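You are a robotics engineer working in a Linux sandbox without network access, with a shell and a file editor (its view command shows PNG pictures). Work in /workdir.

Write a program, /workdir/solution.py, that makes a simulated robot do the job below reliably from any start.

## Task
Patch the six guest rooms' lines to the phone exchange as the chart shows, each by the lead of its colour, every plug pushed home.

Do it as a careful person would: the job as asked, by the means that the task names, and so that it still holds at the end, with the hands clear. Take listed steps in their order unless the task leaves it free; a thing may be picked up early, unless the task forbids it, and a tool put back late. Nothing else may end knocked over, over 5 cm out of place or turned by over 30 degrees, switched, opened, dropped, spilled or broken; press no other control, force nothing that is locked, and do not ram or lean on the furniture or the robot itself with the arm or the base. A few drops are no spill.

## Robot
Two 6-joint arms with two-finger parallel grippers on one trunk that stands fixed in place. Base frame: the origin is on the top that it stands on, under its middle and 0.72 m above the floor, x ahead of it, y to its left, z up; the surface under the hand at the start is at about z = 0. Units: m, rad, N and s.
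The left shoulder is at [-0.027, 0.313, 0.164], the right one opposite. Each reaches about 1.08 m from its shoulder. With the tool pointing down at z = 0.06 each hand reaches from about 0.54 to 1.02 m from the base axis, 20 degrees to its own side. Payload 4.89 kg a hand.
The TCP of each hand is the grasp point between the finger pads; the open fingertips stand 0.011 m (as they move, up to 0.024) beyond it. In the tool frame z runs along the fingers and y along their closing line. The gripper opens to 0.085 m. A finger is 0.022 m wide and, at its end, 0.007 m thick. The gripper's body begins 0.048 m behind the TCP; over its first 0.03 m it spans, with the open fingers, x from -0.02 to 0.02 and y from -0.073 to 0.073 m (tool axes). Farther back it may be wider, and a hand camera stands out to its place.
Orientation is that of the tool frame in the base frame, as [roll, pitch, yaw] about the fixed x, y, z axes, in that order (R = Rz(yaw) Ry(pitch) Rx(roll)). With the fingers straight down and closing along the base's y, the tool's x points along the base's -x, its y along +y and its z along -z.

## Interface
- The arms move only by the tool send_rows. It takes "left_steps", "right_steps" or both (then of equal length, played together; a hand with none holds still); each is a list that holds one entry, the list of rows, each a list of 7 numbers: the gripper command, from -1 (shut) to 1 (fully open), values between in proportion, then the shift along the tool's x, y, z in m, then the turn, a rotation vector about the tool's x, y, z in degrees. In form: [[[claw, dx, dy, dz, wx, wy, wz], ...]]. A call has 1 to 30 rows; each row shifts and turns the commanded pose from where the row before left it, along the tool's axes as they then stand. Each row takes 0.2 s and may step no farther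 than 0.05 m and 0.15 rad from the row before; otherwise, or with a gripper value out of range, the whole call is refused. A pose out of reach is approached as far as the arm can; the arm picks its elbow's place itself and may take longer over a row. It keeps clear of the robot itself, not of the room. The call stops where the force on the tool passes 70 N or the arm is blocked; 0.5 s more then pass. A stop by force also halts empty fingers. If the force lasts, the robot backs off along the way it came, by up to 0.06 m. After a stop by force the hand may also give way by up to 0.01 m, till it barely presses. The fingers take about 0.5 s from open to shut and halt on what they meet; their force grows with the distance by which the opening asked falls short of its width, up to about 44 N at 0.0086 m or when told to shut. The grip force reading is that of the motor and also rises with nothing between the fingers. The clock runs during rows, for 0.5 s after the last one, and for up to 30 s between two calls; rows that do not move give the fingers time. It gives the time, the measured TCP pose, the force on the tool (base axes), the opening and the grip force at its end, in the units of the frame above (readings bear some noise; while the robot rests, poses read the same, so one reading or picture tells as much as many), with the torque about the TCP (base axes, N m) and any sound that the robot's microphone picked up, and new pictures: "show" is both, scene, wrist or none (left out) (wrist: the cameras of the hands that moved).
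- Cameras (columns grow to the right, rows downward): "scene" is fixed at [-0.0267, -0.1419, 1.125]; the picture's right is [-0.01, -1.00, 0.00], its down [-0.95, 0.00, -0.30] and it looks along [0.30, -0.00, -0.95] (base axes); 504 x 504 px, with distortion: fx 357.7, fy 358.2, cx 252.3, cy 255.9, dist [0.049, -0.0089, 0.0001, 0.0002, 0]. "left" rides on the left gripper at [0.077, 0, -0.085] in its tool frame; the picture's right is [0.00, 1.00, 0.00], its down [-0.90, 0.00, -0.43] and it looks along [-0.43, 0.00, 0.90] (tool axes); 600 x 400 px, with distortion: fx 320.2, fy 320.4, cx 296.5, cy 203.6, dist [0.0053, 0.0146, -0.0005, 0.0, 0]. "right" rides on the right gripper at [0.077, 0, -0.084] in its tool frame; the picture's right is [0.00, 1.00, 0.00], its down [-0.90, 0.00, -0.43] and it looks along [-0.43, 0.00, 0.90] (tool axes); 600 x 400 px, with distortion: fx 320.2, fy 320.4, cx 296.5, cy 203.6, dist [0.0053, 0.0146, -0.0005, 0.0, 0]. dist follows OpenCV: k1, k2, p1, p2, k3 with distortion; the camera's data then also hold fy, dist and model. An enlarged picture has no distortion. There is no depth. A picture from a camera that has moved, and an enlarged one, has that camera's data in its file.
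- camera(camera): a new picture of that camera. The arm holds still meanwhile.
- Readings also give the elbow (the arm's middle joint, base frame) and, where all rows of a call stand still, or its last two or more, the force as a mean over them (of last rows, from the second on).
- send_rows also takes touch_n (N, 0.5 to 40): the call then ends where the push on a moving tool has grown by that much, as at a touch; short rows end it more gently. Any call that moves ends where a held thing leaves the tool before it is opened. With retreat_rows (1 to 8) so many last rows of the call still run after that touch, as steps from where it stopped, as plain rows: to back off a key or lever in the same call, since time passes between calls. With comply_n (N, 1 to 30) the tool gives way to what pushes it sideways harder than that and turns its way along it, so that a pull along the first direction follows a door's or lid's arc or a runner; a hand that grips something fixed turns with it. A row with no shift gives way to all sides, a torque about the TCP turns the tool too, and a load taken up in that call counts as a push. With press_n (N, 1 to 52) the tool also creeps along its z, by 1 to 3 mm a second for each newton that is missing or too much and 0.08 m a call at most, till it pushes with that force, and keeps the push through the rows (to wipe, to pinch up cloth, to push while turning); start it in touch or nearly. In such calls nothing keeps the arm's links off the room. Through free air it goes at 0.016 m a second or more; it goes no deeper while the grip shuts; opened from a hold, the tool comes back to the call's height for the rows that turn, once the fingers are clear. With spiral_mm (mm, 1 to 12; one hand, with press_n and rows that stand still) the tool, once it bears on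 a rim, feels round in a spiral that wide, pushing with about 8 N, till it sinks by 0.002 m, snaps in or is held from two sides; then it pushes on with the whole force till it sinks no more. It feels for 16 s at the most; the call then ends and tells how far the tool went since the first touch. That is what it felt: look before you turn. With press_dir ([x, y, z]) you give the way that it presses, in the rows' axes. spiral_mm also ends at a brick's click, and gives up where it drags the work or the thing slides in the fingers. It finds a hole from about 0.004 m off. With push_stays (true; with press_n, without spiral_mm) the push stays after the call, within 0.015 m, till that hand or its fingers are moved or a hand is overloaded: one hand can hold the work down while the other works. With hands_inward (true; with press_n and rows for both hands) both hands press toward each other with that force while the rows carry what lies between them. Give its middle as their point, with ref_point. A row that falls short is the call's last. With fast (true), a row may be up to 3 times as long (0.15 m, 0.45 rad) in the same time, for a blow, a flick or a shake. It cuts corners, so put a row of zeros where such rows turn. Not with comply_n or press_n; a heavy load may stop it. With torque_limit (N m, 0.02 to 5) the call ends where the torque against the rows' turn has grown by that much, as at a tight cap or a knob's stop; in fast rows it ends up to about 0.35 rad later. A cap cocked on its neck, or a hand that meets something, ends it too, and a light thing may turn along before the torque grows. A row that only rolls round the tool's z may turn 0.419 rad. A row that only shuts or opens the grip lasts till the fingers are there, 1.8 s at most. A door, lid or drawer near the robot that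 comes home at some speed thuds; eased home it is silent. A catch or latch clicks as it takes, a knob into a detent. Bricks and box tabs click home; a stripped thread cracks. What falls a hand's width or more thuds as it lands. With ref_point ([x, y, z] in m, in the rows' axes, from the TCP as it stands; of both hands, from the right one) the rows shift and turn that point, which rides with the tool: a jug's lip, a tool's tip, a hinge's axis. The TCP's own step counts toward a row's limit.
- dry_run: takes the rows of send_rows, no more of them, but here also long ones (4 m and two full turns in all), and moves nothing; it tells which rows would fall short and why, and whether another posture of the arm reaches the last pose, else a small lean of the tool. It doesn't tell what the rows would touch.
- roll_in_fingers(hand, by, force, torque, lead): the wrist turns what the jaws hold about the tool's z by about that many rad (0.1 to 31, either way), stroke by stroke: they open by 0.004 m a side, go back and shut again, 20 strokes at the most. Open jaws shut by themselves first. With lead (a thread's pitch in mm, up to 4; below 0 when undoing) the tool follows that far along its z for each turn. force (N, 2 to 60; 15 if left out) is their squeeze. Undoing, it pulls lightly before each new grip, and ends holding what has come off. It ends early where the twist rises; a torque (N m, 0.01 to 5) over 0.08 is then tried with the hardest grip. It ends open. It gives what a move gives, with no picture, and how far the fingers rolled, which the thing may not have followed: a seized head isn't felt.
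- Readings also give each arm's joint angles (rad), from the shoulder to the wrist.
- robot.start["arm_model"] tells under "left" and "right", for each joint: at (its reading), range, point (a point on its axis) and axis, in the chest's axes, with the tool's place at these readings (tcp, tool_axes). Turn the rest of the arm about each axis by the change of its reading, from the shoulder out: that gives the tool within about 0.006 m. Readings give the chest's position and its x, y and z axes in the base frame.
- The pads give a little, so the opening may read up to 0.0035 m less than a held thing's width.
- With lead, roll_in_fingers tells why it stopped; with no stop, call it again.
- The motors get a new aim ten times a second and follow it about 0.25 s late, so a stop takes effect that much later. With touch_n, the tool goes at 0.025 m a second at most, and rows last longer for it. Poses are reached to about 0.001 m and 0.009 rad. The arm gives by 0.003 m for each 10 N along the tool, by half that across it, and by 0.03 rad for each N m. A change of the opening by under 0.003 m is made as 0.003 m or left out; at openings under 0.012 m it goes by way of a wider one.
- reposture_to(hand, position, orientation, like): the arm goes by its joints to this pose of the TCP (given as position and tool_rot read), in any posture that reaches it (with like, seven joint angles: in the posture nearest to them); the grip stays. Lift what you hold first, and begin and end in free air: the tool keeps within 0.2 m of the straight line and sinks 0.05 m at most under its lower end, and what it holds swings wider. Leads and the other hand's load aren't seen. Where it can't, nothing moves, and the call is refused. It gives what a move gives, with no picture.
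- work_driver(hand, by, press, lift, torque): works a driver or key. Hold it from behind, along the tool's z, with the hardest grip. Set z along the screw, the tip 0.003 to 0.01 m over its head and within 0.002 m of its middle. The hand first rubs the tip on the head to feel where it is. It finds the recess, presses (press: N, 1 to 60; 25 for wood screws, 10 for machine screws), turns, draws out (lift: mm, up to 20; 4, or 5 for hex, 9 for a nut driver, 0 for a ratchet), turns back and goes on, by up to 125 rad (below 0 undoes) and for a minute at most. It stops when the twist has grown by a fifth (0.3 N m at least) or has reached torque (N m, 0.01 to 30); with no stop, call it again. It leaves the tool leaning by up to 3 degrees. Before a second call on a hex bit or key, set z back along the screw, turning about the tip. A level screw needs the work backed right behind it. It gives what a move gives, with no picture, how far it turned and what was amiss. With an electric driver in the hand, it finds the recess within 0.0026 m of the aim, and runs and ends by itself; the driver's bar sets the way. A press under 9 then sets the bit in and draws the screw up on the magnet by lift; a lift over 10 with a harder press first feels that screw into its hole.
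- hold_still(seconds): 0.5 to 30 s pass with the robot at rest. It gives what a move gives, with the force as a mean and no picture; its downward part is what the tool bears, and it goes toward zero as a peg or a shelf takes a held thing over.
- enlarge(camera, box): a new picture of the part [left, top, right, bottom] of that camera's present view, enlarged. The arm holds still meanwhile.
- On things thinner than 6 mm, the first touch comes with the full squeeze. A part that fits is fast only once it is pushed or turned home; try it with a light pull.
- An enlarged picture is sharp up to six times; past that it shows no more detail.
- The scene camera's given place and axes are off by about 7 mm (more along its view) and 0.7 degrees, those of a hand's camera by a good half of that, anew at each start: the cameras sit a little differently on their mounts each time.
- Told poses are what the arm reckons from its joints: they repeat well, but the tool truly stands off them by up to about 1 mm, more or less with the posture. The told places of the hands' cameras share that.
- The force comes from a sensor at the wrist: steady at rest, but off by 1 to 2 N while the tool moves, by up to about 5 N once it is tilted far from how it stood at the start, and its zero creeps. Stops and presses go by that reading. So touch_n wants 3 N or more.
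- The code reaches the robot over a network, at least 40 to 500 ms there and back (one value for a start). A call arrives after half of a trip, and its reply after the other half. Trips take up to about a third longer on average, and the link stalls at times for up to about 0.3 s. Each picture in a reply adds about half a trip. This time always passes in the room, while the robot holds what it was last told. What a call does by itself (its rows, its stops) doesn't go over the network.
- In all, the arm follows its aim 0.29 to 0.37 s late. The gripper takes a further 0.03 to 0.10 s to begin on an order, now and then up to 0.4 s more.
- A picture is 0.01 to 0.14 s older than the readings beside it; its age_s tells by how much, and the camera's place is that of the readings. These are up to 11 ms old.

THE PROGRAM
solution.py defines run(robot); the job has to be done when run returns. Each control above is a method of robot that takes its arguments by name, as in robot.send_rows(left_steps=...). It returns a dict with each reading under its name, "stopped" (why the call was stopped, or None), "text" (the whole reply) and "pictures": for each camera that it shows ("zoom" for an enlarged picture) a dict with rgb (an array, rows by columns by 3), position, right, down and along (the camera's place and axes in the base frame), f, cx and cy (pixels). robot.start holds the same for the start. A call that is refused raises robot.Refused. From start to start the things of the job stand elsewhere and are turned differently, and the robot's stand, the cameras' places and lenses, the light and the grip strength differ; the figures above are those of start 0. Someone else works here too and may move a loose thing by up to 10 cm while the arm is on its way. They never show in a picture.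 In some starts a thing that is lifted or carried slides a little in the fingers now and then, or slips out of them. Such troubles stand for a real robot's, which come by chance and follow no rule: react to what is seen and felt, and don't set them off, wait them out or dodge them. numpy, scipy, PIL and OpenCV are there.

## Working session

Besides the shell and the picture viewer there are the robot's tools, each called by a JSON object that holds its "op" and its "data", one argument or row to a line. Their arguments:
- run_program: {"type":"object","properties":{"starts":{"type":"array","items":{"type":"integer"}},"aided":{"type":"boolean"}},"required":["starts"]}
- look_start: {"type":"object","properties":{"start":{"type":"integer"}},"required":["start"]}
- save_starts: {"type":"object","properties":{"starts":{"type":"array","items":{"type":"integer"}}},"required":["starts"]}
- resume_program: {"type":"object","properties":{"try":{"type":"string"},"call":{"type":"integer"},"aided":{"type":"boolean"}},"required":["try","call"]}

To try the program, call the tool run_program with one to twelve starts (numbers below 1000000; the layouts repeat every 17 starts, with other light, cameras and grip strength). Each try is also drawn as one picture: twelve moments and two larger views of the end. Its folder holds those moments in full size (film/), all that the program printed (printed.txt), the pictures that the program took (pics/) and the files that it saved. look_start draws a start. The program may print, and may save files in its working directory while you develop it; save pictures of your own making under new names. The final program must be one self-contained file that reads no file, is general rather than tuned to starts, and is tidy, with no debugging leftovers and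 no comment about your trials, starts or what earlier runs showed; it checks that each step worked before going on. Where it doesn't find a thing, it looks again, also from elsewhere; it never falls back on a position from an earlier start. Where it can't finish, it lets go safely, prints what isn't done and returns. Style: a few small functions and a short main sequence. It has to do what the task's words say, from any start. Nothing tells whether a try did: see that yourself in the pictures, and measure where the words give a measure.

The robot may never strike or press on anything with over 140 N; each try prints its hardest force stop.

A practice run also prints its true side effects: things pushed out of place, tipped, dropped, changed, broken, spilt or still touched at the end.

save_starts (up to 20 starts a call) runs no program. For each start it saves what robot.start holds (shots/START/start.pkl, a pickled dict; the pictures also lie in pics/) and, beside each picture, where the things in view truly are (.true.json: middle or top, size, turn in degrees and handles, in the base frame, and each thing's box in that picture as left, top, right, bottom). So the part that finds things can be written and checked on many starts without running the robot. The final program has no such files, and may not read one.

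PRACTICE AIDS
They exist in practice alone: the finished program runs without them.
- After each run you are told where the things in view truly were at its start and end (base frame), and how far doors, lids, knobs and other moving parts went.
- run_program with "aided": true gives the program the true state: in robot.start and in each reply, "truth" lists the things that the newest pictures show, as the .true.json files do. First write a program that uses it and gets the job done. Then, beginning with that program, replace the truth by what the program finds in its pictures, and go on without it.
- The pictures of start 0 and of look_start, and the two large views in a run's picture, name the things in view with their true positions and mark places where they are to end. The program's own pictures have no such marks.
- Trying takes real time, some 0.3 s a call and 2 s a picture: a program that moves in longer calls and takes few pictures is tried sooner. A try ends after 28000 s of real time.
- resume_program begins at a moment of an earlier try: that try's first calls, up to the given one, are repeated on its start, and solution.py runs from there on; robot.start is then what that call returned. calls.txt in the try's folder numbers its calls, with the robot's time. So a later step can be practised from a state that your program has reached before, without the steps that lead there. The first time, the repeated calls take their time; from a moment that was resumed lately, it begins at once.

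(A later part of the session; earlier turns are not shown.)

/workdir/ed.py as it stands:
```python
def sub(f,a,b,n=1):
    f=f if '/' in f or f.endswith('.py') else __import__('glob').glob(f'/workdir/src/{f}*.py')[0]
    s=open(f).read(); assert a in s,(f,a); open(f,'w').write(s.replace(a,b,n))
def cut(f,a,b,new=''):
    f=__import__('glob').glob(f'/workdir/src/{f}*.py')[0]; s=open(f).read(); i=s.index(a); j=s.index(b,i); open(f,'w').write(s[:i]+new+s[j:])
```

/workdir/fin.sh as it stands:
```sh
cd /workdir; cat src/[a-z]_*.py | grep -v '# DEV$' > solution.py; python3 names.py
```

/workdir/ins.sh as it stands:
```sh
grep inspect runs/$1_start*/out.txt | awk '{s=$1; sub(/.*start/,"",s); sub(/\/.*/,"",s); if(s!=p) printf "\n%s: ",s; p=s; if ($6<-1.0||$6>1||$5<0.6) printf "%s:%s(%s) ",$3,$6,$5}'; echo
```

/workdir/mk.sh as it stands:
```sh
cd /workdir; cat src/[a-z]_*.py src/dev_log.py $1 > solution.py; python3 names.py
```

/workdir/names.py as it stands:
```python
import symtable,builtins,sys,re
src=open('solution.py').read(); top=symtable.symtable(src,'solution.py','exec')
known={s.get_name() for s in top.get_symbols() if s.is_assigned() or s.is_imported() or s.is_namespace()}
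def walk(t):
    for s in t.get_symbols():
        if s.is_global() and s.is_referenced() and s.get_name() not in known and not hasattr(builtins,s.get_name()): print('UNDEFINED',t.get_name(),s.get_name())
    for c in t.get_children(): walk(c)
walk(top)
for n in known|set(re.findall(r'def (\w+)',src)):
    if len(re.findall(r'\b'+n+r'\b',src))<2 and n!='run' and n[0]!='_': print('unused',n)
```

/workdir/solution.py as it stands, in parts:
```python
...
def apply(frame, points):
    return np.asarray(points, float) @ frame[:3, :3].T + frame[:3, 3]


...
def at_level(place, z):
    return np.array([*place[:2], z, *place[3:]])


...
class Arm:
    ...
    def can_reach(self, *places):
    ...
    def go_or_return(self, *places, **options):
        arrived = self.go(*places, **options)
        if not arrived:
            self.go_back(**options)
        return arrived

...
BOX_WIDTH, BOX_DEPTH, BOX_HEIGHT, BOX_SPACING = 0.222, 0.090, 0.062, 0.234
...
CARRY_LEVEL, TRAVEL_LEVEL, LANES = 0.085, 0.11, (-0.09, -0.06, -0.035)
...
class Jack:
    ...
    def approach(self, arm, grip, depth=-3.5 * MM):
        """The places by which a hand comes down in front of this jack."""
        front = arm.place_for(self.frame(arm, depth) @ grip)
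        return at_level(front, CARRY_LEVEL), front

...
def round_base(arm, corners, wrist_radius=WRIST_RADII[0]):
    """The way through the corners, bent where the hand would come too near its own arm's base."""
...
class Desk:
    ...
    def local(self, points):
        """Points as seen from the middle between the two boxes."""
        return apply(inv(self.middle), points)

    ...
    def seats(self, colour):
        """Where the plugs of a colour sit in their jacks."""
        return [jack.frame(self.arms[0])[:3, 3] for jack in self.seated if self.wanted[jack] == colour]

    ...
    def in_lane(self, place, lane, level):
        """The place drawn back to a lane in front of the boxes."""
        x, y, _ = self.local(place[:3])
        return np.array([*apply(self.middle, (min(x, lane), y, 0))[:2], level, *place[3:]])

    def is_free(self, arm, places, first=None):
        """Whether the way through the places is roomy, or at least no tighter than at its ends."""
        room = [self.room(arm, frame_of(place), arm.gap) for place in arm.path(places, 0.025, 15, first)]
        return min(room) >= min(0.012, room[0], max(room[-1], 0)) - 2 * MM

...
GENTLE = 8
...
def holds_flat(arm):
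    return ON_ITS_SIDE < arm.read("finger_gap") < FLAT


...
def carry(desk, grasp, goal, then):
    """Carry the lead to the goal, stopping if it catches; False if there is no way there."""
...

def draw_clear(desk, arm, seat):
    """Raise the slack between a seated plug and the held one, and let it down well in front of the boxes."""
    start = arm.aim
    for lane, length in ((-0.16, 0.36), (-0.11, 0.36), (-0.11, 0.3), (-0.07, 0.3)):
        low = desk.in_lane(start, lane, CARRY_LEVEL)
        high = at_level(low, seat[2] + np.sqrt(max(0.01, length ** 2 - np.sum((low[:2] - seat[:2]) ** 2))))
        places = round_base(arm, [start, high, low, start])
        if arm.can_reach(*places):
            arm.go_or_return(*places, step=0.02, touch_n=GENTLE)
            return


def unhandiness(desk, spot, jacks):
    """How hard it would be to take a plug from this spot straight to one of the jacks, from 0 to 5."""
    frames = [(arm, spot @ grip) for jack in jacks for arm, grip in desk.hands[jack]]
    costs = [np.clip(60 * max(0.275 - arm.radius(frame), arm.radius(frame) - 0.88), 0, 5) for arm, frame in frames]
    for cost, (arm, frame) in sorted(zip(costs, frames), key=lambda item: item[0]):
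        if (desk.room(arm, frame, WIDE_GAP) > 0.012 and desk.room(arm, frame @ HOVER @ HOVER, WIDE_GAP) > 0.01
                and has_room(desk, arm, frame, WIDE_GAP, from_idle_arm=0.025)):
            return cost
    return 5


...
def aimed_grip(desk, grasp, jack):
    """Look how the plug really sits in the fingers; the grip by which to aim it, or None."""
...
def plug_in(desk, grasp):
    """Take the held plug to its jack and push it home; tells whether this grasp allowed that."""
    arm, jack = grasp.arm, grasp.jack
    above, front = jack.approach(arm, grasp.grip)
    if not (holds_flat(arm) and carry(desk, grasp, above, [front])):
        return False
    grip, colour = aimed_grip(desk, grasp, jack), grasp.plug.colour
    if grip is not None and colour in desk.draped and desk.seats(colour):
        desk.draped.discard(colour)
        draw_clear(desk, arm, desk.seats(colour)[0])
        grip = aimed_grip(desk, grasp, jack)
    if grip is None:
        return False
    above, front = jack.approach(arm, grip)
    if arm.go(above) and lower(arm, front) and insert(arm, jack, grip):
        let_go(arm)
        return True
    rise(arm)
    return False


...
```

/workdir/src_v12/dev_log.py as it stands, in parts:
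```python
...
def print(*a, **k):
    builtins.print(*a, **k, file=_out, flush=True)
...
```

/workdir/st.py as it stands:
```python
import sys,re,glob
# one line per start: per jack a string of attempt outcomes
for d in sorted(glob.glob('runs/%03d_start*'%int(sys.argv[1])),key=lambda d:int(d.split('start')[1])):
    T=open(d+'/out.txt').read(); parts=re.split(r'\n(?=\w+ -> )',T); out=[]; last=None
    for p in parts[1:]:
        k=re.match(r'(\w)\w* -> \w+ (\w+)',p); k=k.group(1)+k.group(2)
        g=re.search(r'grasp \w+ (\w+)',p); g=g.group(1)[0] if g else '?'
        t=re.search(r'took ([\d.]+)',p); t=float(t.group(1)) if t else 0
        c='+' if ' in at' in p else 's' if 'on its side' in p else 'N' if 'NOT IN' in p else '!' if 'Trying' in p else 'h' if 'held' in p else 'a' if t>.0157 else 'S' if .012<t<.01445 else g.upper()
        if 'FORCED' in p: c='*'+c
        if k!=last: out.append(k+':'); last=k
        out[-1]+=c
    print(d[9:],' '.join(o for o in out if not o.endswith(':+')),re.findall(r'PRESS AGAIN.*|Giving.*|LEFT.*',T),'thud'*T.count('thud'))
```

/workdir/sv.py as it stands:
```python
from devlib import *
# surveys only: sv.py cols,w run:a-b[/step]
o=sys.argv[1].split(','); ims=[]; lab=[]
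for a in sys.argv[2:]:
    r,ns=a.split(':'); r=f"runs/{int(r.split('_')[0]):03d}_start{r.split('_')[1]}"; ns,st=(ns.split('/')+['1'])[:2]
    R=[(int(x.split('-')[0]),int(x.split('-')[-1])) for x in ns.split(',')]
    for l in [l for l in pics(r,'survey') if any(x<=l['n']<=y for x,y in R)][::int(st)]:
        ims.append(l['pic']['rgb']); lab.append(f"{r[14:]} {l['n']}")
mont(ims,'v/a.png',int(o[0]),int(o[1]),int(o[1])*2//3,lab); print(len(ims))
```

View /workdir/v/a.png

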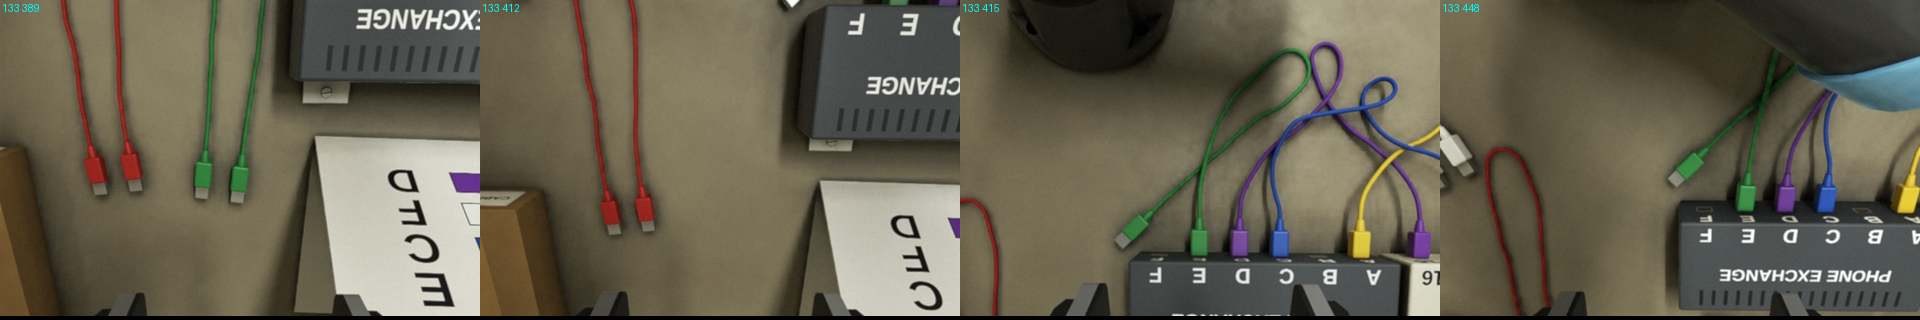

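```bash
cd /workdir && cat > /tmp/e.py <<'EOF'
from ed import *
cut('g_', 'def draw_clear(desk, arm, seat):', 'def unhandiness(', '''def taut(place, seat, length):
    """The place raised until it lies so far from a seated plug."""
    return at_level(place, seat[2] + np.sqrt(max(0.01, length ** 2 - np.sum((place[:2] - seat[:2]) ** 2))))


def lift_over(desk, grasp, goal):
    """Raise a half-patched lead that lies over or between the boxes, and let it down in front of the goal."""
    arm, start, colour = grasp.arm, grasp.arm.aim, grasp.plug.colour
    ways = (-0.16, 0.36), (-0.11, 0.36), (-0.11, 0.3), (-0.07, 0.3)
    for seat, (lane, length) in itertools.product(desk.seats(colour), ways):
        behind = apply(desk.middle, (min(desk.local(start[:3])[0], BOX_DEPTH), desk.local(seat)[1], 0))
        low = desk.in_lane(goal, lane, CARRY_LEVEL)
        arc = [taut(place, seat, length) for place in (np.array([*behind, *start[3:]]), low)]
        places = round_base(arm, [start, *arc, low])
        if desk.is_free(arm, places) and arm.can_reach(*places):
            print('  draw', lane, length, arc[1][2].round(2))  # DEV
            if arm.go_or_return(*places, step=0.02, touch_n=GENTLE):
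                desk.draped.discard(colour)
            return
    print('  NO draw' * len(desk.seats(colour)))  # DEV


''')
cut('g_', '    if not (holds_flat(arm) and carry(desk, grasp, above, [front])):', '    above, front = jack.approach(arm, grip)\n', '''    if holds_flat(arm) and grasp.plug.colour in desk.draped:
        lift_over(desk, grasp, above)
    if not (holds_flat(arm) and carry(desk, grasp, above, [front])):
        return False
    grip = aimed_grip(desk, grasp, jack)
    if grip is None:
        return False
''')
EOF
PYTHONPATH=. python3 /tmp/e.py; sh mk.sh; sed -n '/^def plug_in/,/^def connect/p' solution.py; for n in 220 237 254 271 222 223 226 228 229 232 233 288; do echo -n "$((n%17)) "; done
```

```text
unused meddle
def plug_in(desk, grasp):
    """Take the held plug to its jack and push it home; tells whether this grasp allowed that."""
    arm, jack = grasp.arm, grasp.jack
    above, front = jack.approach(arm, grasp.grip)
    if holds_flat(arm) and grasp.plug.colour in desk.draped:
        lift_over(desk, grasp, above)
    if not (holds_flat(arm) and carry(desk, grasp, above, [front])):
        return False
    grip = aimed_grip(desk, grasp, jack)
    if grip is None:
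        return False
    above, front = jack.approach(arm, grip)
    if arm.go(above) and lower(arm, front) and insert(arm, jack, grip):
        let_go(arm)
        return True
    rise(arm)
    return False


def connect(desk, colour, jacks):
16 16 16 16 1 2 5 7 8 11 12 16 
```

{"op": "run_program", "data": {
  "starts": [220,237,254,271,288,222,223,226,228,229,232,233]
}}

```text
start 220: the program ran to its end; ended at 873 s after 549 calls; force stops 0; side effects: none; picture: runs/034_start220/film.png
truly, at the start (base frame, m): red patch lead middle [0.3, -0.237, 0.003]; red phone plug middle [0.421, -0.205, 0.007], turned -83.0 degrees; red phone plug middle [0.425, -0.239, 0.007], turned -83.0 degrees; yellow patch lead middle [0.168, 0.59, 0.003]; yellow phone plug middle [0.29, 0.622, 0.007], turned -83.0 degrees; yellow phone plug middle [0.294, 0.588, 0.007], turned -83.0 degrees; green patch lead middle [0.292, -0.127, 0.003]; green phone plug middle [0.417, -0.109, 0.007], turned -89.0 degrees; green phone plug middle [0.417, -0.143, 0.007], turned -89.0 degrees; blue patch lead middle [0.276, 0.491, 0.003]; blue phone plug middle [0.396, 0.528, 0.007], turned -81.0 degrees; blue phone plug middle [0.402, 0.494, 0.007], turned -81.0 degrees; white patch lead middle [0.215, -0.313, 0.003]; white phone plug middle [0.341, -0.313, 0.007], turned -97.0 degrees; white phone plug middle [0.337, -0.346, 0.007], turned -97.0 degrees; purple patch lead middle [0.428, 0.242, 0.029]
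truly, at the end (base frame, m): red patch lead middle [0.212, 0.221, 0.021]; red phone plug middle [0.294, 0.087, 0.03], turned -90.0 degrees; red phone plug middle [0.295, 0.357, 0.03], turned -90.0 degrees; yellow patch lead middle [0.194, 0.22, 0.012]; yellow phone plug middle [0.294, 0.123, 0.03], turned -90.0 degrees; yellow phone plug middle [0.295, 0.321, 0.03], turned -89.0 degrees; green patch lead middle [0.232, 0.134, 0.024]; green phone plug middle [0.295, 0.285, 0.03], turned -90.0 degrees; green phone plug middle [0.294, -0.021, 0.03], turned -92.0 degrees; blue patch lead middle [0.199, 0.153, 0.013]; blue phone plug middle [0.294, 0.051, 0.03], turned -91.0 degrees; blue phone plug middle [0.295, 0.249, 0.03], turned -90.0 degrees; white patch lead middle [0.212, 0.078, 0.02]; white phone plug middle [0.294, -0.057, 0.03], turned -92.0 degrees; white phone plug middle [0.295, 0.213, 0.03], turned -90.0 degrees; purple patch lead middle [0.183, 0.08, 0.009]

start 237: the program ran to its end; ended at 1081 s after 550 calls; force stops 0; side effects: none; picture: runs/034_start237/film.png
truly, at the start (base frame, m): red patch lead middle [0.3, -0.237, 0.003]; red phone plug middle [0.422, -0.205, 0.007], turned -83.0 degrees; red phone plug middle [0.426, -0.239, 0.007], turned -83.0 degrees; yellow patch lead middle [0.168, 0.59, 0.003]; yellow phone plug middle [0.29, 0.622, 0.007], turned -83.0 degrees; yellow phone plug middle [0.294, 0.588, 0.007], turned -83.0 degrees; green patch lead middle [0.292, -0.127, 0.003]; green phone plug middle [0.417, -0.109, 0.007], turned -89.0 degrees; green phone plug middle [0.417, -0.143, 0.007], turned -89.0 degrees; blue patch lead middle [0.276, 0.492, 0.003]; blue phone plug middle [0.396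, 0.528, 0.007], turned -81.0 degrees; blue phone plug middle [0.402, 0.495, 0.007], turned -81.0 degrees; white patch lead middle [0.215, -0.313, 0.003]; white phone plug middle [0.341, -0.312, 0.007], turned -97.0 degrees; white phone plug middle [0.337, -0.346, 0.007], turned -97.0 degrees; purple patch lead middle [0.428, 0.242, 0.029]
truly, at the end (base frame, m): red patch lead middle [0.209, 0.22, 0.024]; red phone plug middle [0.294, 0.087, 0.03], turned -90.0 degrees; red phone plug middle [0.294, 0.357, 0.03], turned -90.0 degrees; yellow patch lead middle [0.194, 0.219, 0.012]; yellow phone plug middle [0.294, 0.123, 0.03], turned -90.0 degrees; yellow phone plug middle [0.294, 0.321, 0.03], turned -89.0 degrees; green patch lead middle [0.225, 0.134, 0.027]; green phone plug middle [0.294, 0.285, 0.03], turned -90.0 degrees; green phone plug middle [0.294, -0.021, 0.03], turned -91.0 degrees; blue patch lead middle [0.204, 0.156, 0.013]; blue phone plug middle [0.294, 0.051, 0.03], turned -90.0 degrees; blue phone plug middle [0.294, 0.249, 0.03], turned -90.0 degrees; white patch lead middle [0.21, 0.078, 0.023]; white phone plug middle [0.294, -0.057, 0.03], turned -90.0 degrees; white phone plug middle [0.294, 0.213, 0.03], turned -90.0 degrees; purple patch lead middle [0.219, 0.103, 0.014]

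start 254: the program ran to its end; ended at 1075 s after 550 calls; force stops 0; side effects: none; picture: runs/034_start254/film.png
truly, at the start (base frame, m): red patch lead middle [0.3, -0.237, 0.003]; red phone plug middle [0.422, -0.205, 0.007], turned -83.0 degrees; red phone plug middle [0.426, -0.239, 0.007], turned -83.0 degrees; yellow patch lead middle [0.168, 0.59, 0.003]; yellow phone plug middle [0.29, 0.622, 0.007], turned -83.0 degrees; yellow phone plug middle [0.294, 0.588, 0.007], turned -83.0 degrees; green patch lead middle [0.292, -0.127, 0.003]; green phone plug middle [0.417, -0.109, 0.007], turned -89.0 degrees; green phone plug middle [0.417, -0.143, 0.007], turned -89.0 degrees; blue patch lead middle [0.276, 0.492, 0.003]; blue phone plug middle [0.396, 0.528, 0.007], turned -81.0 degrees; blue phone plug middle [0.402, 0.495, 0.007], turned -81.0 degrees; white patch lead middle [0.215, -0.313, 0.003]; white phone plug middle [0.341, -0.312, 0.007], turned -97.0 degrees; white phone plug middle [0.337, -0.346, 0.007], turned -97.0 degrees; purple patch lead middle [0.428, 0.242, 0.029]
truly, at the end (base frame, m): red patch lead middle [0.212, 0.221, 0.021]; red phone plug middle [0.294, 0.087, 0.03], turned -91.0 degrees; red phone plug middle [0.294, 0.357, 0.03], turned -90.0 degrees; yellow patch lead middle [0.194, 0.22, 0.011]; yellow phone plug middle [0.294, 0.123, 0.03], turned -90.0 degrees; yellow phone plug middle [0.294, 0.321, 0.03], turned -89.0 degrees; green patch lead middle [0.232, 0.134, 0.024]; green phone plug middle [0.294, 0.285, 0.03], turned -90.0 degrees; green phone plug middle [0.294, -0.021, 0.03], turned -91.0 degrees; blue patch lead middle [0.199, 0.153, 0.013]; blue phone plug middle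 [0.294, 0.051, 0.03], turned -90.0 degrees; blue phone plug middle [0.294, 0.249, 0.03], turned -89.0 degrees; white patch lead middle [0.212, 0.077, 0.02]; white phone plug middle [0.294, -0.057, 0.03], turned -90.0 degrees; white phone plug middle [0.294, 0.213, 0.03], turned -90.0 degrees; purple patch lead middle [0.183, 0.08, 0.01]

start 271: the program ran to its end; ended at 877 s after 550 calls; force stops 0; side effects: none; picture: runs/034_start271/film.png
truly, at the start (base frame, m): red patch lead middle [0.3, -0.237, 0.003]; red phone plug middle [0.422, -0.205, 0.007], turned -83.0 degrees; red phone plug middle [0.426, -0.239, 0.007], turned -83.0 degrees; yellow patch lead middle [0.168, 0.59, 0.003]; yellow phone plug middle [0.29, 0.622, 0.007], turned -83.0 degrees; yellow phone plug middle [0.294, 0.588, 0.007], turned -83.0 degrees; blue patch lead middle [0.276, 0.492, 0.003]; blue phone plug middle [0.396, 0.528, 0.007], turned -81.0 degrees; blue phone plug middle [0.402, 0.495, 0.007], turned -81.0 degrees; white patch lead middle [0.215, -0.313, 0.003]; purple patch lead middle [0.428, 0.242, 0.029]; purple phone plug middle [0.492, 0.344, 0.007], turned -57.0 degrees; purple phone plug middle [0.511, 0.315, 0.007], turned -57.0 degrees; patch chart middle [0.574, 0.031, 0.133], turned -88.0 degrees; carton of cable clips middle [0.575, -0.375, 0.03], turned -90.0 degrees
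truly, at the end (base frame, m): red patch lead middle [0.209, 0.22, 0.024]; red phone plug middle [0.294, 0.087, 0.03], turned -91.0 degrees; red phone plug middle [0.294, 0.357, 0.03], turned -90.0 degrees; yellow patch lead middle [0.194, 0.22, 0.012]; yellow phone plug middle [0.294, 0.123, 0.03], turned -90.0 degrees; yellow phone plug middle [0.294, 0.321, 0.03], turned -89.0 degrees; green patch lead middle [0.225, 0.134, 0.027]; green phone plug middle [0.294, 0.285, 0.03], turned -90.0 degrees; green phone plug middle [0.294, -0.021, 0.03], turned -91.0 degrees; blue patch lead middle [0.203, 0.155, 0.013]; blue phone plug middle [0.294, 0.051, 0.03], turned -90.0 degrees; blue phone plug middle [0.294, 0.249, 0.03], turned -89.0 degrees; white patch lead middle [0.209, 0.078, 0.023]; white phone plug middle [0.294, -0.057, 0.03], turned -90.0 degrees; white phone plug middle [0.294, 0.213, 0.03], turned -90.0 degrees; purple patch lead middle [0.219, 0.103, 0.014]

start 288: the program ran to its end; ended at 1079 s after 547 calls; force stops 0; side effects: none; picture: runs/034_start288/film.png
truly, at the start (base frame, m): red patch lead middle [0.3, -0.237, 0.003]; red phone plug middle [0.422, -0.205, 0.007], turned -83.0 degrees; red phone plug middle [0.426, -0.239, 0.007], turned -83.0 degrees; yellow patch lead middle [0.168, 0.59, 0.003]; yellow phone plug middle [0.29, 0.622, 0.007], turned -83.0 degrees; yellow phone plug middle [0.294, 0.588, 0.007], turned -83.0 degrees; green patch lead middle [0.292, -0.127, 0.003]; green phone plug middle [0.417, -0.109, 0.007], turned -89.0 degrees; green phone plug middle [0.417, -0.143, 0.007], turned -89.0 degrees; blue patch lead middle [0.276, 0.492, 0.003]; blue phone plug middle [0.396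, 0.528, 0.007], turned -81.0 degrees; blue phone plug middle [0.402, 0.495, 0.007], turned -81.0 degrees; white patch lead middle [0.215, -0.313, 0.003]; white phone plug middle [0.341, -0.312, 0.007], turned -97.0 degrees; white phone plug middle [0.337, -0.346, 0.007], turned -97.0 degrees; purple patch lead middle [0.428, 0.242, 0.029]
truly, at the end (base frame, m): red patch lead middle [0.208, 0.22, 0.024]; red phone plug middle [0.294, 0.087, 0.03], turned -90.0 degrees; red phone plug middle [0.294, 0.357, 0.03], turned -90.0 degrees; yellow patch lead middle [0.194, 0.22, 0.012]; yellow phone plug middle [0.294, 0.123, 0.03], turned -90.0 degrees; yellow phone plug middle [0.294, 0.321, 0.03], turned -89.0 degrees; green patch lead middle [0.226, 0.134, 0.027]; green phone plug middle [0.294, 0.285, 0.03], turned -90.0 degrees; green phone plug middle [0.294, -0.021, 0.03], turned -91.0 degrees; blue patch lead middle [0.203, 0.156, 0.013]; blue phone plug middle [0.294, 0.051, 0.03], turned -91.0 degrees; blue phone plug middle [0.294, 0.249, 0.03], turned -89.0 degrees; white patch lead middle [0.21, 0.078, 0.023]; white phone plug middle [0.294, -0.057, 0.03], turned -91.0 degrees; white phone plug middle [0.294, 0.213, 0.03], turned -90.0 degrees; purple patch lead middle [0.22, 0.103, 0.014]

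start 222: the program ran to its end; ended at 1064 s after 615 calls; force stops 0; side effects: none; picture: runs/034_start222/film.png
truly, at the start (base frame, m): red patch lead middle [0.341, -0.225, 0.003]; red phone plug middle [0.465, -0.242, 0.007], turned -105.0 degrees; red phone plug middle [0.456, -0.274, 0.007], turned -105.0 degrees; yellow patch lead middle [0.385, 0.519, 0.007]; yellow phone plug middle [0.509, 0.521, 0.007], turned -95.0 degrees; yellow phone plug middle [0.505, 0.487, 0.007], turned -95.0 degrees; green patch lead middle [0.36, -0.156, 0.003]; green phone plug middle [0.481, -0.121, 0.007], turned -82.0 degrees; green phone plug middle [0.486, -0.155, 0.007], turned -82.0 degrees; blue patch lead middle [0.295, 0.534, 0.003]; blue phone plug middle [0.421, 0.519, 0.007], turned -100.0 degrees; blue phone plug middle [0.411, 0.491, 0.007], turned -100.0 degrees; white patch lead middle [0.189, -0.312, 0.003]; white phone plug middle [0.311, -0.342, 0.007], turned -112.0 degrees; white phone plug middle [0.299, -0.374, 0.007], turned -112.0 degrees; purple patch lead middle [0.283, 0.461, 0.003]
truly, at the end (base frame, m): red patch lead middle [0.208, 0.171, 0.025]; red phone plug middle [0.294, 0.037, 0.03], turned -90.0 degrees; red phone plug middle [0.295, 0.307, 0.03], turned -90.0 degrees; yellow patch lead middle [0.203, 0.169, 0.015]; yellow phone plug middle [0.294, 0.073, 0.03], turned -90.0 degrees; yellow phone plug middle [0.295, 0.271, 0.03], turned -89.0 degrees; green patch lead middle [0.21, 0.082, 0.022]; green phone plug middle [0.294, -0.071, 0.03], turned -91.0 degrees; green phone plug middle [0.295, 0.235, 0.03], turned -90.0 degrees; blue patch lead middle [0.195, 0.101, 0.015]; blue phone plug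 middle [0.294, 0.001, 0.03], turned -90.0 degrees; blue phone plug middle [0.295, 0.199, 0.03], turned -89.0 degrees; white patch lead middle [0.201, 0.026, 0.023]; white phone plug middle [0.294, -0.107, 0.03], turned -91.0 degrees; white phone plug middle [0.295, 0.163, 0.03], turned -90.0 degrees; purple patch lead middle [0.202, 0.036, 0.017]

start 223: the program ran to its end; ended at 914 s after 544 calls; force stops 0; side effects: none; picture: runs/034_start223/film.png
truly, at the start (base frame, m): red patch lead middle [0.343, -0.238, 0.003]; red phone plug middle [0.463, -0.274, 0.007], turned -115.0 degrees; red phone plug middle [0.449, -0.305, 0.007], turned -115.0 degrees; yellow patch lead middle [0.399, 0.466, 0.003]; yellow phone plug middle [0.517, 0.489, 0.007], turned -75.0 degrees; yellow phone plug middle [0.526, 0.456, 0.007], turned -75.0 degrees; green patch lead middle [0.363, -0.203, 0.005]; green phone plug middle [0.474, -0.161, 0.007], turned -124.0 degrees; green phone plug middle [0.455, -0.189, 0.007], turned -124.0 degrees; blue patch lead middle [0.33, 0.385, 0.003]; blue phone plug middle [0.438, 0.434, 0.007], turned -57.0 degrees; blue phone plug middle [0.456, 0.405, 0.007], turned -57.0 degrees; white patch lead middle [0.235, -0.326, 0.003]; white phone plug middle [0.357, -0.359, 0.007], turned -113.0 degrees; white phone plug middle [0.344, -0.39, 0.007], turned -113.0 degrees; purple patch lead middle [0.258, 0.333, 0.003]
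truly, at the end (base frame, m): red patch lead middle [0.204, 0.114, 0.022]; red phone plug middle [0.294, -0.013, 0.03], turned -90.0 degrees; red phone plug middle [0.295, 0.257, 0.03], turned -90.0 degrees; yellow patch lead middle [0.196, 0.124, 0.013]; yellow phone plug middle [0.294, 0.023, 0.03], turned -90.0 degrees; yellow phone plug middle [0.295, 0.221, 0.03], turned -90.0 degrees; green patch lead middle [0.24, 0.026, 0.033]; green phone plug middle [0.294, -0.121, 0.03], turned -90.0 degrees; green phone plug middle [0.295, 0.185, 0.03], turned -90.0 degrees; blue patch lead middle [0.197, 0.047, 0.011]; blue phone plug middle [0.294, -0.049, 0.03], turned -90.0 degrees; blue phone plug middle [0.295, 0.149, 0.03], turned -90.0 degrees; white patch lead middle [0.211, -0.022, 0.018]; white phone plug middle [0.294, -0.157, 0.03], turned -90.0 degrees; white phone plug middle [0.294, 0.113, 0.03], turned -90.0 degrees; purple patch lead middle [0.189, -0.004, 0.013]

start 226: the program ran to its end; ended at 997 s after 576 calls; force stops 0; side effects: none; picture: runs/034_start226/film.png
truly, at the start (base frame, m): red patch lead middle [0.365, -0.203, 0.007]; red phone plug middle [0.489, -0.202, 0.007], turned -96.0 degrees; red phone plug middle [0.485, -0.236, 0.007], turned -96.0 degrees; yellow patch lead middle [0.411, 0.509, 0.009]; yellow phone plug middle [0.532, 0.475, 0.007], turned -115.0 degrees; yellow phone plug middle [0.517, 0.444, 0.007], turned -115.0 degrees; green patch lead middle [0.241, -0.17, 0.003]; green phone plug middle [0.372, -0.139, 0.007], turned -80.0 degrees; green phone plug middle [0.354, -0.175, 0.007], turned -74.0 degrees; blue patch lead middle [0.293, 0.475, 0.004]; blue phone plug middle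 [0.402, 0.538, 0.007], turned -68.0 degrees; blue phone plug middle [0.414, 0.506, 0.007], turned -67.0 degrees; white patch lead middle [0.18, -0.275, 0.003]; white phone plug middle [0.3, -0.278, 0.007], turned -98.0 degrees; white phone plug middle [0.305, -0.313, 0.007], turned -105.0 degrees; purple patch lead middle [0.392, 0.438, 0.003]
truly, at the end (base frame, m): red patch lead middle [0.219, 0.221, 0.024]; red phone plug middle [0.294, 0.357, 0.03], turned 90.0 degrees; red phone plug middle [0.294, 0.087, 0.03], turned -91.0 degrees; yellow patch lead middle [0.195, 0.223, 0.013]; yellow phone plug middle [0.294, 0.123, 0.03], turned -91.0 degrees; yellow phone plug middle [0.294, 0.321, 0.03], turned -90.0 degrees; green patch lead middle [0.231, 0.134, 0.033]; green phone plug middle [0.294, 0.285, 0.03], turned -90.0 degrees; green phone plug middle [0.294, -0.021, 0.03], turned -91.0 degrees; blue patch lead middle [0.195, 0.151, 0.016]; blue phone plug middle [0.294, 0.051, 0.03], turned -90.0 degrees; blue phone plug middle [0.294, 0.249, 0.03], turned -90.0 degrees; white patch lead middle [0.211, 0.078, 0.02]; white phone plug middle [0.294, -0.057, 0.03], turned -90.0 degrees; white phone plug middle [0.294, 0.213, 0.03], turned -90.0 degrees; purple patch lead middle [0.19, 0.107, 0.019]

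start 228: the program ran to its end; ended at 926 s after 548 calls; force stops 0; side effects: none; picture: runs/034_start228/film.png
truly, at the start (base frame, m): red patch lead middle [0.294, -0.518, 0.003]; red phone plug middle [0.417, -0.494, 0.007], turned -86.0 degrees; red phone plug middle [0.42, -0.528, 0.007], turned -86.0 degrees; yellow patch lead middle [0.4, 0.229, 0.003]; yellow phone plug middle [0.525, 0.221, 0.007], turned -102.0 degrees; yellow phone plug middle [0.518, 0.188, 0.007], turned -102.0 degrees; green patch lead middle [0.358, -0.4, 0.003]; green phone plug middle [0.481, -0.367, 0.007], turned -101.0 degrees; green phone plug middle [0.474, -0.4, 0.007], turned -101.0 degrees; blue patch lead middle [0.164, 0.188, 0.003]; blue phone plug middle [0.278, 0.242, 0.007], turned -72.0 degrees; blue phone plug middle [0.288, 0.209, 0.007], turned -72.0 degrees; white patch lead middle [0.196, -0.591, 0.003]; white phone plug middle [0.322, -0.588, 0.007], turned -96.0 degrees; white phone plug middle [0.318, -0.622, 0.007], turned -96.0 degrees; purple patch lead middle [0.312, 0.172, 0.003]
truly, at the end (base frame, m): red patch lead middle [0.199, -0.089, 0.021]; red phone plug middle [0.294, -0.213, 0.03], turned -90.0 degrees; red phone plug middle [0.294, 0.057, 0.03], turned -90.0 degrees; yellow patch lead middle [0.195, -0.078, 0.014]; yellow phone plug middle [0.294, -0.177, 0.03], turned -90.0 degrees; yellow phone plug middle [0.294, 0.021, 0.03], turned -90.0 degrees; green patch lead middle [0.217, -0.169, 0.026]; green phone plug middle [0.294, -0.321, 0.03], turned -90.0 degrees; green phone plug middle [0.294, -0.015, 0.03], turned -90.0 degrees; blue patch lead middle [0.197, -0.15, 0.013]; blue phone plug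 middle [0.294, -0.249, 0.03], turned -90.0 degrees; blue phone plug middle [0.294, -0.051, 0.03], turned -90.0 degrees; white patch lead middle [0.211, -0.221, 0.019]; white phone plug middle [0.294, -0.357, 0.03], turned -90.0 degrees; white phone plug middle [0.294, -0.087, 0.03], turned -90.0 degrees; purple patch lead middle [0.194, -0.201, 0.014]

start 229: the program ran to its end; ended at 1026 s after 624 calls; force stops 0; side effects: none; picture: runs/034_start229/film.png
truly, at the start (base frame, m): red patch lead middle [0.239, -0.545, 0.003]; red phone plug middle [0.356, -0.499, 0.007], turned -76.0 degrees; red phone plug middle [0.364, -0.532, 0.007], turned -76.0 degrees; yellow patch lead middle [0.21, 0.264, 0.003]; yellow phone plug middle [0.319, 0.327, 0.007], turned -68.0 degrees; yellow phone plug middle [0.332, 0.295, 0.007], turned -68.0 degrees; green patch lead middle [0.407, -0.377, 0.003]; green phone plug middle [0.515, -0.327, 0.007], turned -115.0 degrees; green phone plug middle [0.501, -0.358, 0.007], turned -115.0 degrees; blue patch lead middle [0.151, 0.163, 0.004]; blue phone plug middle [0.258, 0.237, 0.007], turned -58.0 degrees; blue phone plug middle [0.259, 0.212, 0.007], turned -51.0 degrees; white patch lead middle [0.424, -0.519, 0.005]; white phone plug middle [0.527, -0.449, 0.007], turned -63.0 degrees; white phone plug middle [0.542, -0.48, 0.007], turned -63.0 degrees; purple patch lead middle [0.233, 0.126, 0.003]
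truly, at the end (base frame, m): red patch lead middle [0.207, -0.082, 0.025]; red phone plug middle [0.294, -0.213, 0.03], turned -91.0 degrees; red phone plug middle [0.294, 0.057, 0.03], turned -90.0 degrees; yellow patch lead middle [0.196, -0.078, 0.013]; yellow phone plug middle [0.294, -0.177, 0.03], turned -91.0 degrees; yellow phone plug middle [0.294, 0.021, 0.03], turned -90.0 degrees; green patch lead middle [0.238, -0.182, 0.029]; green phone plug middle [0.294, -0.015, 0.03], turned -90.0 degrees; green phone plug middle [0.294, -0.321, 0.03], turned -90.0 degrees; blue patch lead middle [0.197, -0.15, 0.011]; blue phone plug middle [0.294, -0.249, 0.03], turned -90.0 degrees; blue phone plug middle [0.294, -0.051, 0.03], turned -90.0 degrees; white patch lead middle [0.2, -0.226, 0.023]; white phone plug middle [0.294, -0.357, 0.03], turned -90.0 degrees; white phone plug middle [0.294, -0.087, 0.03], turned -90.0 degrees; purple patch lead middle [0.204, -0.218, 0.018]

start 232: the program ran to its end; ended at 1008 s after 719 calls; force stops 0; side effects: none; picture: runs/034_start232/film.png
truly, at the start (base frame, m): red patch lead middle [0.253, -0.238, 0.003]; red phone plug middle [0.374, -0.211, 0.007], turned -81.0 degrees; red phone plug middle [0.379, -0.245, 0.007], turned -81.0 degrees; yellow patch lead middle [0.281, 0.539, 0.003]; yellow phone plug middle [0.403, 0.569, 0.007], turned -84.0 degrees; yellow phone plug middle [0.407, 0.535, 0.007], turned -84.0 degrees; green patch lead middle [0.042, -0.121, 0.003]; green phone plug middle [0.167, -0.107, 0.007], turned -91.0 degrees; green phone plug middle [0.166, -0.141, 0.007], turned -91.0 degrees; blue patch lead middle [0.311, 0.488, 0.004]; blue phone plug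 middle [0.438, 0.5, 0.007], turned -88.0 degrees; blue phone plug middle [0.433, 0.466, 0.007], turned -90.0 degrees; white patch lead middle [0.16, -0.286, 0.003]; white phone plug middle [0.284, -0.264, 0.007], turned -87.0 degrees; white phone plug middle [0.285, -0.298, 0.007], turned -87.0 degrees; purple patch lead middle [0.287, 0.425, 0.003]
truly, at the end (base frame, m): red patch lead middle [0.098, 0.211, 0.019]; red phone plug middle [0.194, 0.087, 0.03], turned -90.0 degrees; red phone plug middle [0.195, 0.357, 0.03], turned -90.0 degrees; yellow patch lead middle [0.085, 0.23, 0.013]; yellow phone plug middle [0.195, 0.321, 0.03], turned -90.0 degrees; yellow phone plug middle [0.195, 0.123, 0.03], turned -90.0 degrees; green patch lead middle [0.124, 0.131, 0.027]; green phone plug middle [0.194, -0.021, 0.03], turned -91.0 degrees; green phone plug middle [0.195, 0.285, 0.03], turned -90.0 degrees; blue patch lead middle [0.084, 0.156, 0.011]; blue phone plug middle [0.195, 0.249, 0.03], turned -90.0 degrees; blue phone plug middle [0.194, 0.051, 0.03], turned -90.0 degrees; white patch lead middle [0.103, 0.078, 0.031]; white phone plug middle [0.194, -0.057, 0.03], turned -90.0 degrees; white phone plug middle [0.195, 0.213, 0.03], turned -90.0 degrees; purple patch lead middle [0.103, 0.133, 0.017]

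start 233: the program ran to its end; ended at 1109 s after 652 calls; force stops 0; side effects: none; picture: runs/034_start233/film.png
truly, at the start (base frame, m): red patch lead middle [0.343, -0.278, 0.003]; red phone plug middle [0.453, -0.213, 0.007], turned -70.0 degrees; red phone plug middle [0.462, -0.247, 0.007], turned -63.0 degrees; yellow patch lead middle [0.433, 0.529, 0.003]; yellow phone plug middle [0.52, 0.494, 0.007], turned -69.0 degrees; yellow phone plug middle [0.532, 0.462, 0.007], turned -69.0 degrees; green patch lead middle [0.373, -0.102, 0.003]; green phone plug middle [0.496, -0.067, 0.007], turned -92.0 degrees; green phone plug middle [0.495, -0.101, 0.007], turned -92.0 degrees; white patch lead middle [0.257, -0.322, 0.004]; white phone plug middle [0.374, -0.276, 0.007], turned -77.0 degrees; white phone plug middle [0.381, -0.301, 0.007], turned -73.0 degrees; purple patch lead middle [0.328, 0.483, 0.003]; purple phone plug middle [0.455, 0.49, 0.007], turned -106.0 degrees; purple phone plug middle [0.446, 0.457, 0.007], turned -106.0 degrees; patch chart middle [0.563, 0.192, 0.133], turned -93.0 degrees
truly, at the end (base frame, m): red patch lead middle [0.211, 0.222, 0.022]; red phone plug middle [0.294, 0.087, 0.03], turned -91.0 degrees; red phone plug middle [0.294, 0.357, 0.03], turned -90.0 degrees; yellow patch lead middle [0.218, 0.217, 0.022]; yellow phone plug middle [0.295, 0.321, 0.03], turned -89.0 degrees; yellow phone plug middle [0.294, 0.123, 0.03], turned 89.0 degrees; green patch lead middle [0.236, 0.132, 0.024]; green phone plug middle [0.295, 0.285, 0.03], turned -90.0 degrees; green phone plug middle [0.294, -0.021, 0.03], turned -91.0 degrees; blue patch lead middle [0.195, 0.149, 0.015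]; blue phone plug middle [0.294, 0.051, 0.03], turned -90.0 degrees; blue phone plug middle [0.295, 0.249, 0.03], turned -90.0 degrees; white patch lead middle [0.21, 0.078, 0.019]; white phone plug middle [0.294, -0.057, 0.03], turned -91.0 degrees; white phone plug middle [0.294, 0.213, 0.03], turned -90.0 degrees; purple patch lead middle [0.19, 0.099, 0.012]
```

```bash
cd /workdir && cp -r src src_v13 && python3 st.py 34 && sh ins.sh 034 && python3 lg.py 34 -a | grep "draw" | cut -c1-190; python3 lg.py 34_232 34_233 34_229 34_226;  python3 lg.py 34_226 -a | grep ^red; python3 sv.py 5,380 34_220:262-275 34_237:262-275 34_254:262-275 34_271:262-275 34_288:262-275
```

```text
start220  ['LEFT [] 549 873.2'] 
start222 pD:C+ yA:C+ b114:C+ g113:C+ ['LEFT [] 615 1064.1'] 
start223  ['LEFT [] 544 914.3'] 
start226 yA:R+ ['LEFT [] 576 997.0'] 
start228  ['LEFT [] 548 926.3'] 
start229 b114:C+ rB:CSS+ ['LEFT [] 624 1026.0'] 
start232 b114:++ y112:++ r111:D+ ['LEFT [] 719 1008.1'] 
start233 yA:a+ p116:C+ pD:R+ b114:C+ wF:C+ ['LEFT [] 652 1108.9'] 
start237  ['LEFT [] 550 1080.7'] 
start254  ['LEFT [] 550 1074.9'] 
start271  ['LEFT [] 550 877.4'] 
start288  ['LEFT [] 547 1079.1'] 

220: 
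222: 
223: 115:-1.2(0.81) F:-1.1(0.78) 
226: 
228: 
229: 
232: 115:-1.6(0.79) 
233: 
237: 
254: F:-1.4(0.78) 
271: F:-1.2(0.82) 
288: 
purple>D@263 | left direct 0.90 [149 139 7] [45 0 0] 0.026000000000000002 | took 0.0147 27.8 | draw -0.16 0.36 0.32 | held 0.72 x -0.2 z 0.7 pitch 0.0 gap 0.0147 | in at 0.0 0.0
green>113@474 | right direct 0.93 [116 -279 7] [-4 0 0] 0.026000000000000002 | took 0.0147 29.0 | draw -0.16 0.36 0.15 | held 0.44 x -0.2 z -0.4 pitch 0.4 gap 0.0147 | in at 0.0 0.0
green>113@400 | right direct 0.76 [105 -249 7] [-30 0 0] 0.026000000000000002 | took 0.0152 45.1 | draw -0.16 0.36 0.15 | held 0.42 x -0.1 z 0.2 pitch 0.6 gap 0.0148 | in at 0.0 0.0
purple>D@264 | left direct 0.88 [112 231 7] [-6 7 0] 0.026000000000000002 | took 0.0152 24.8 | draw -0.16 0.36 0.32 | held 0.87 x -0.3 z 0.0 pitch 0.1 gap 0.0148 | in at 0.0 0.0
green>113@410 | right direct 0.93 [48 -267 7] [-6 0 10] 0.02 | took 0.0151 31.8 | draw -0.16 0.36 0.15 | held 0.10 x -0.1 z 0.0 pitch 0.0 gap 0.0151 | in at 0.0 0.0
green>113@426 | right direct 0.95 [136 -251 7] [-41 0 0] 0.026000000000000002 | took 0.0148 32.5 | draw -0.16 0.36 0.15 | held 0.12 x -0.4 z -0.7 pitch 0.4 gap 0.0148 | in at 0.0 0.0
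purple>D@348 | left direct 0.91 [115 244 7] [2 0 0] 0.026000000000000002 | took 0.0147 35.5 | draw -0.11 0.36 0.34 | held 0.81 x -0.8 z -0.1 pitch 0.1 gap 0.0147 | in at 0.0 0.0
purple>D@264 | left direct 0.94 [144 194 7] [71 0 0] 0.026000000000000002 | took 0.0148 25.1 | draw -0.16 0.36 0.32 | held 0.60 x -0.9 z 0.0 pitch 1.3 gap 0.0148 | in at 0.0 0.0
purple>D@264 | left direct 0.90 [147 140 7] [45 0 0] 0.026000000000000002 | took 0.0148 29.8 | draw -0.16 0.36 0.32 | held 0.39 x -1.9 z -3.6 pitch -8.3 gap 0.0148 | in at 0.0 0.0
purple>D@264 | left direct 0.94 [144 194 7] [71 0 0] 0.026000000000000002 | took 0.0152 30.1 | draw -0.16 0.36 0.32 | held 0.80 x -0.7 z 0.4 pitch 1.6 gap 0.0148 | in at 0.0 0.0
purple>D@263 | left direct 0.94 [142 194 7] [71 0 0] 0.02 | took 0.0149 25.7 | draw -0.16 0.36 0.32 | held 0.81 x -0.5 z 0.2 pitch 1.6 gap 0.0149 | in at 0.0 0.0
== runs/034_start232
red>111@604 | right direct 0.79 [-40 -330 9] [123 -15 10] 0.02 | took 0.0157 36.0 | lay 1.9 0 [128 -360 7] -24 TIPPED
LEFT [] 719 1008.1
== runs/034_start233
yellow>A@264 | left relay 0.81 [168 322 11] [-55 11 -20] 0.02 | took 0.0164 30.8 | lay 1.1 0 [242 352 7] -21 TIPPED
purple>116@304 | left cord 0.59 [96 318 3] [-10 0 0] 0.018000000000000002 | took 0.0031 30.8 | lay 3.9 0 [53 305 7] -20
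purple>D@344 | left relay 0.86 [-3 264 10] [34 38 -0] 0.026000000000000002 | took 0.0151 31.2 | lay 0.4 0 [63 309 7] 34
blue>114@394 | left cord 0.60 [-60 372 6] [-14 12 -0] 0.018000000000000002 | took 0.0029 31.3 | lay 0.6 0 [63 307 7] -24
white>F@524 | right cord 0.75 [36 -429 3] [12 0 0] 0.018000000000000002 | took 0.0029 31.4 | lay 0.5 0 [43 -336 7] 52
LEFT [] 652 1108.9
== runs/034_start229
blue>114@287 | left cord 0.87 [-72 343 3] [37 0 0] 0.018000000000000002 | took 0.0065 31.0 | lay 0.3 0 [-3 309 7] 7
red>B@500 | right cord 0.00 [15 -380 3] [20 0 0] 0.018000000000000002 | took 0.0027 32.9 | lay 0.5 0 [125 -430 7] -10
red>B@516 | right direct 0.92 [69 -315 7] [47 0 0] 0.026000000000000002 | took 0.0141 32.8 | lay 1.2 0 [37 -289 7] 67 TIPPED
red>B@532 | right direct 0.91 [37 -292 7] [66 0 0] 0.026000000000000002 | took 0.0141 32.8 | lay 2.2 20 [-52 -296 7] 106 TIPPED
LEFT [] 624 1026.0
== runs/034_start226
yellow>A@314 | left relay 0.76 [128 366 10] [19 38 0] 0.026000000000000002 | took 0.0148 24.4 | lay 0.7 0 [151 279 7] -21
LEFT [] 576 997.0
red>B@404 | right direct 0.93 [173 -385 7] [-6 0 0] 0.02 | took 0.0148 24.6 | held 0.87 x -0.2 z 0.2 pitch 0.4 gap 0.0148 | in at 0.0 0.0
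red>111@430 | right direct 0.95 [100 -304 7] [-30 0 0] 0.026000000000000002 | took 0.0152 24.6 | held 0.33 x 0.0 z 0.4 pitch 1.5 gap 0.0148 | in at 0.0 0.0
5
```

View /workdir/v/a.png

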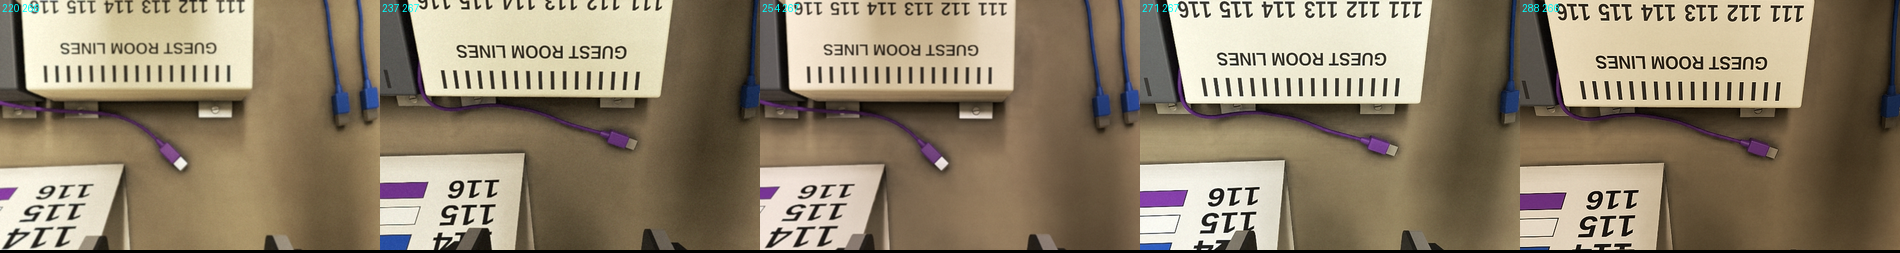

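```bash
cd /workdir && sh fin.sh && awk 'length>120{print FNR": "length}' solution.py; grep -n "DEV\|print(" solution.py; cp solution.py final_v13.py; for n in 300 301 302 303 304 305 306 307 309 310 312 315; do echo -n "$((n%17)) "; done
```

```text
1521:            print(f"Trying the {COLOURS[colour]} lead again: {trouble}.")
1595:        print(f"Not done: no plug is home in {jack}.")
1610:        print(f"Giving up: {trouble}.")
11 12 13 14 15 16 0 1 3 4 6 9 
```

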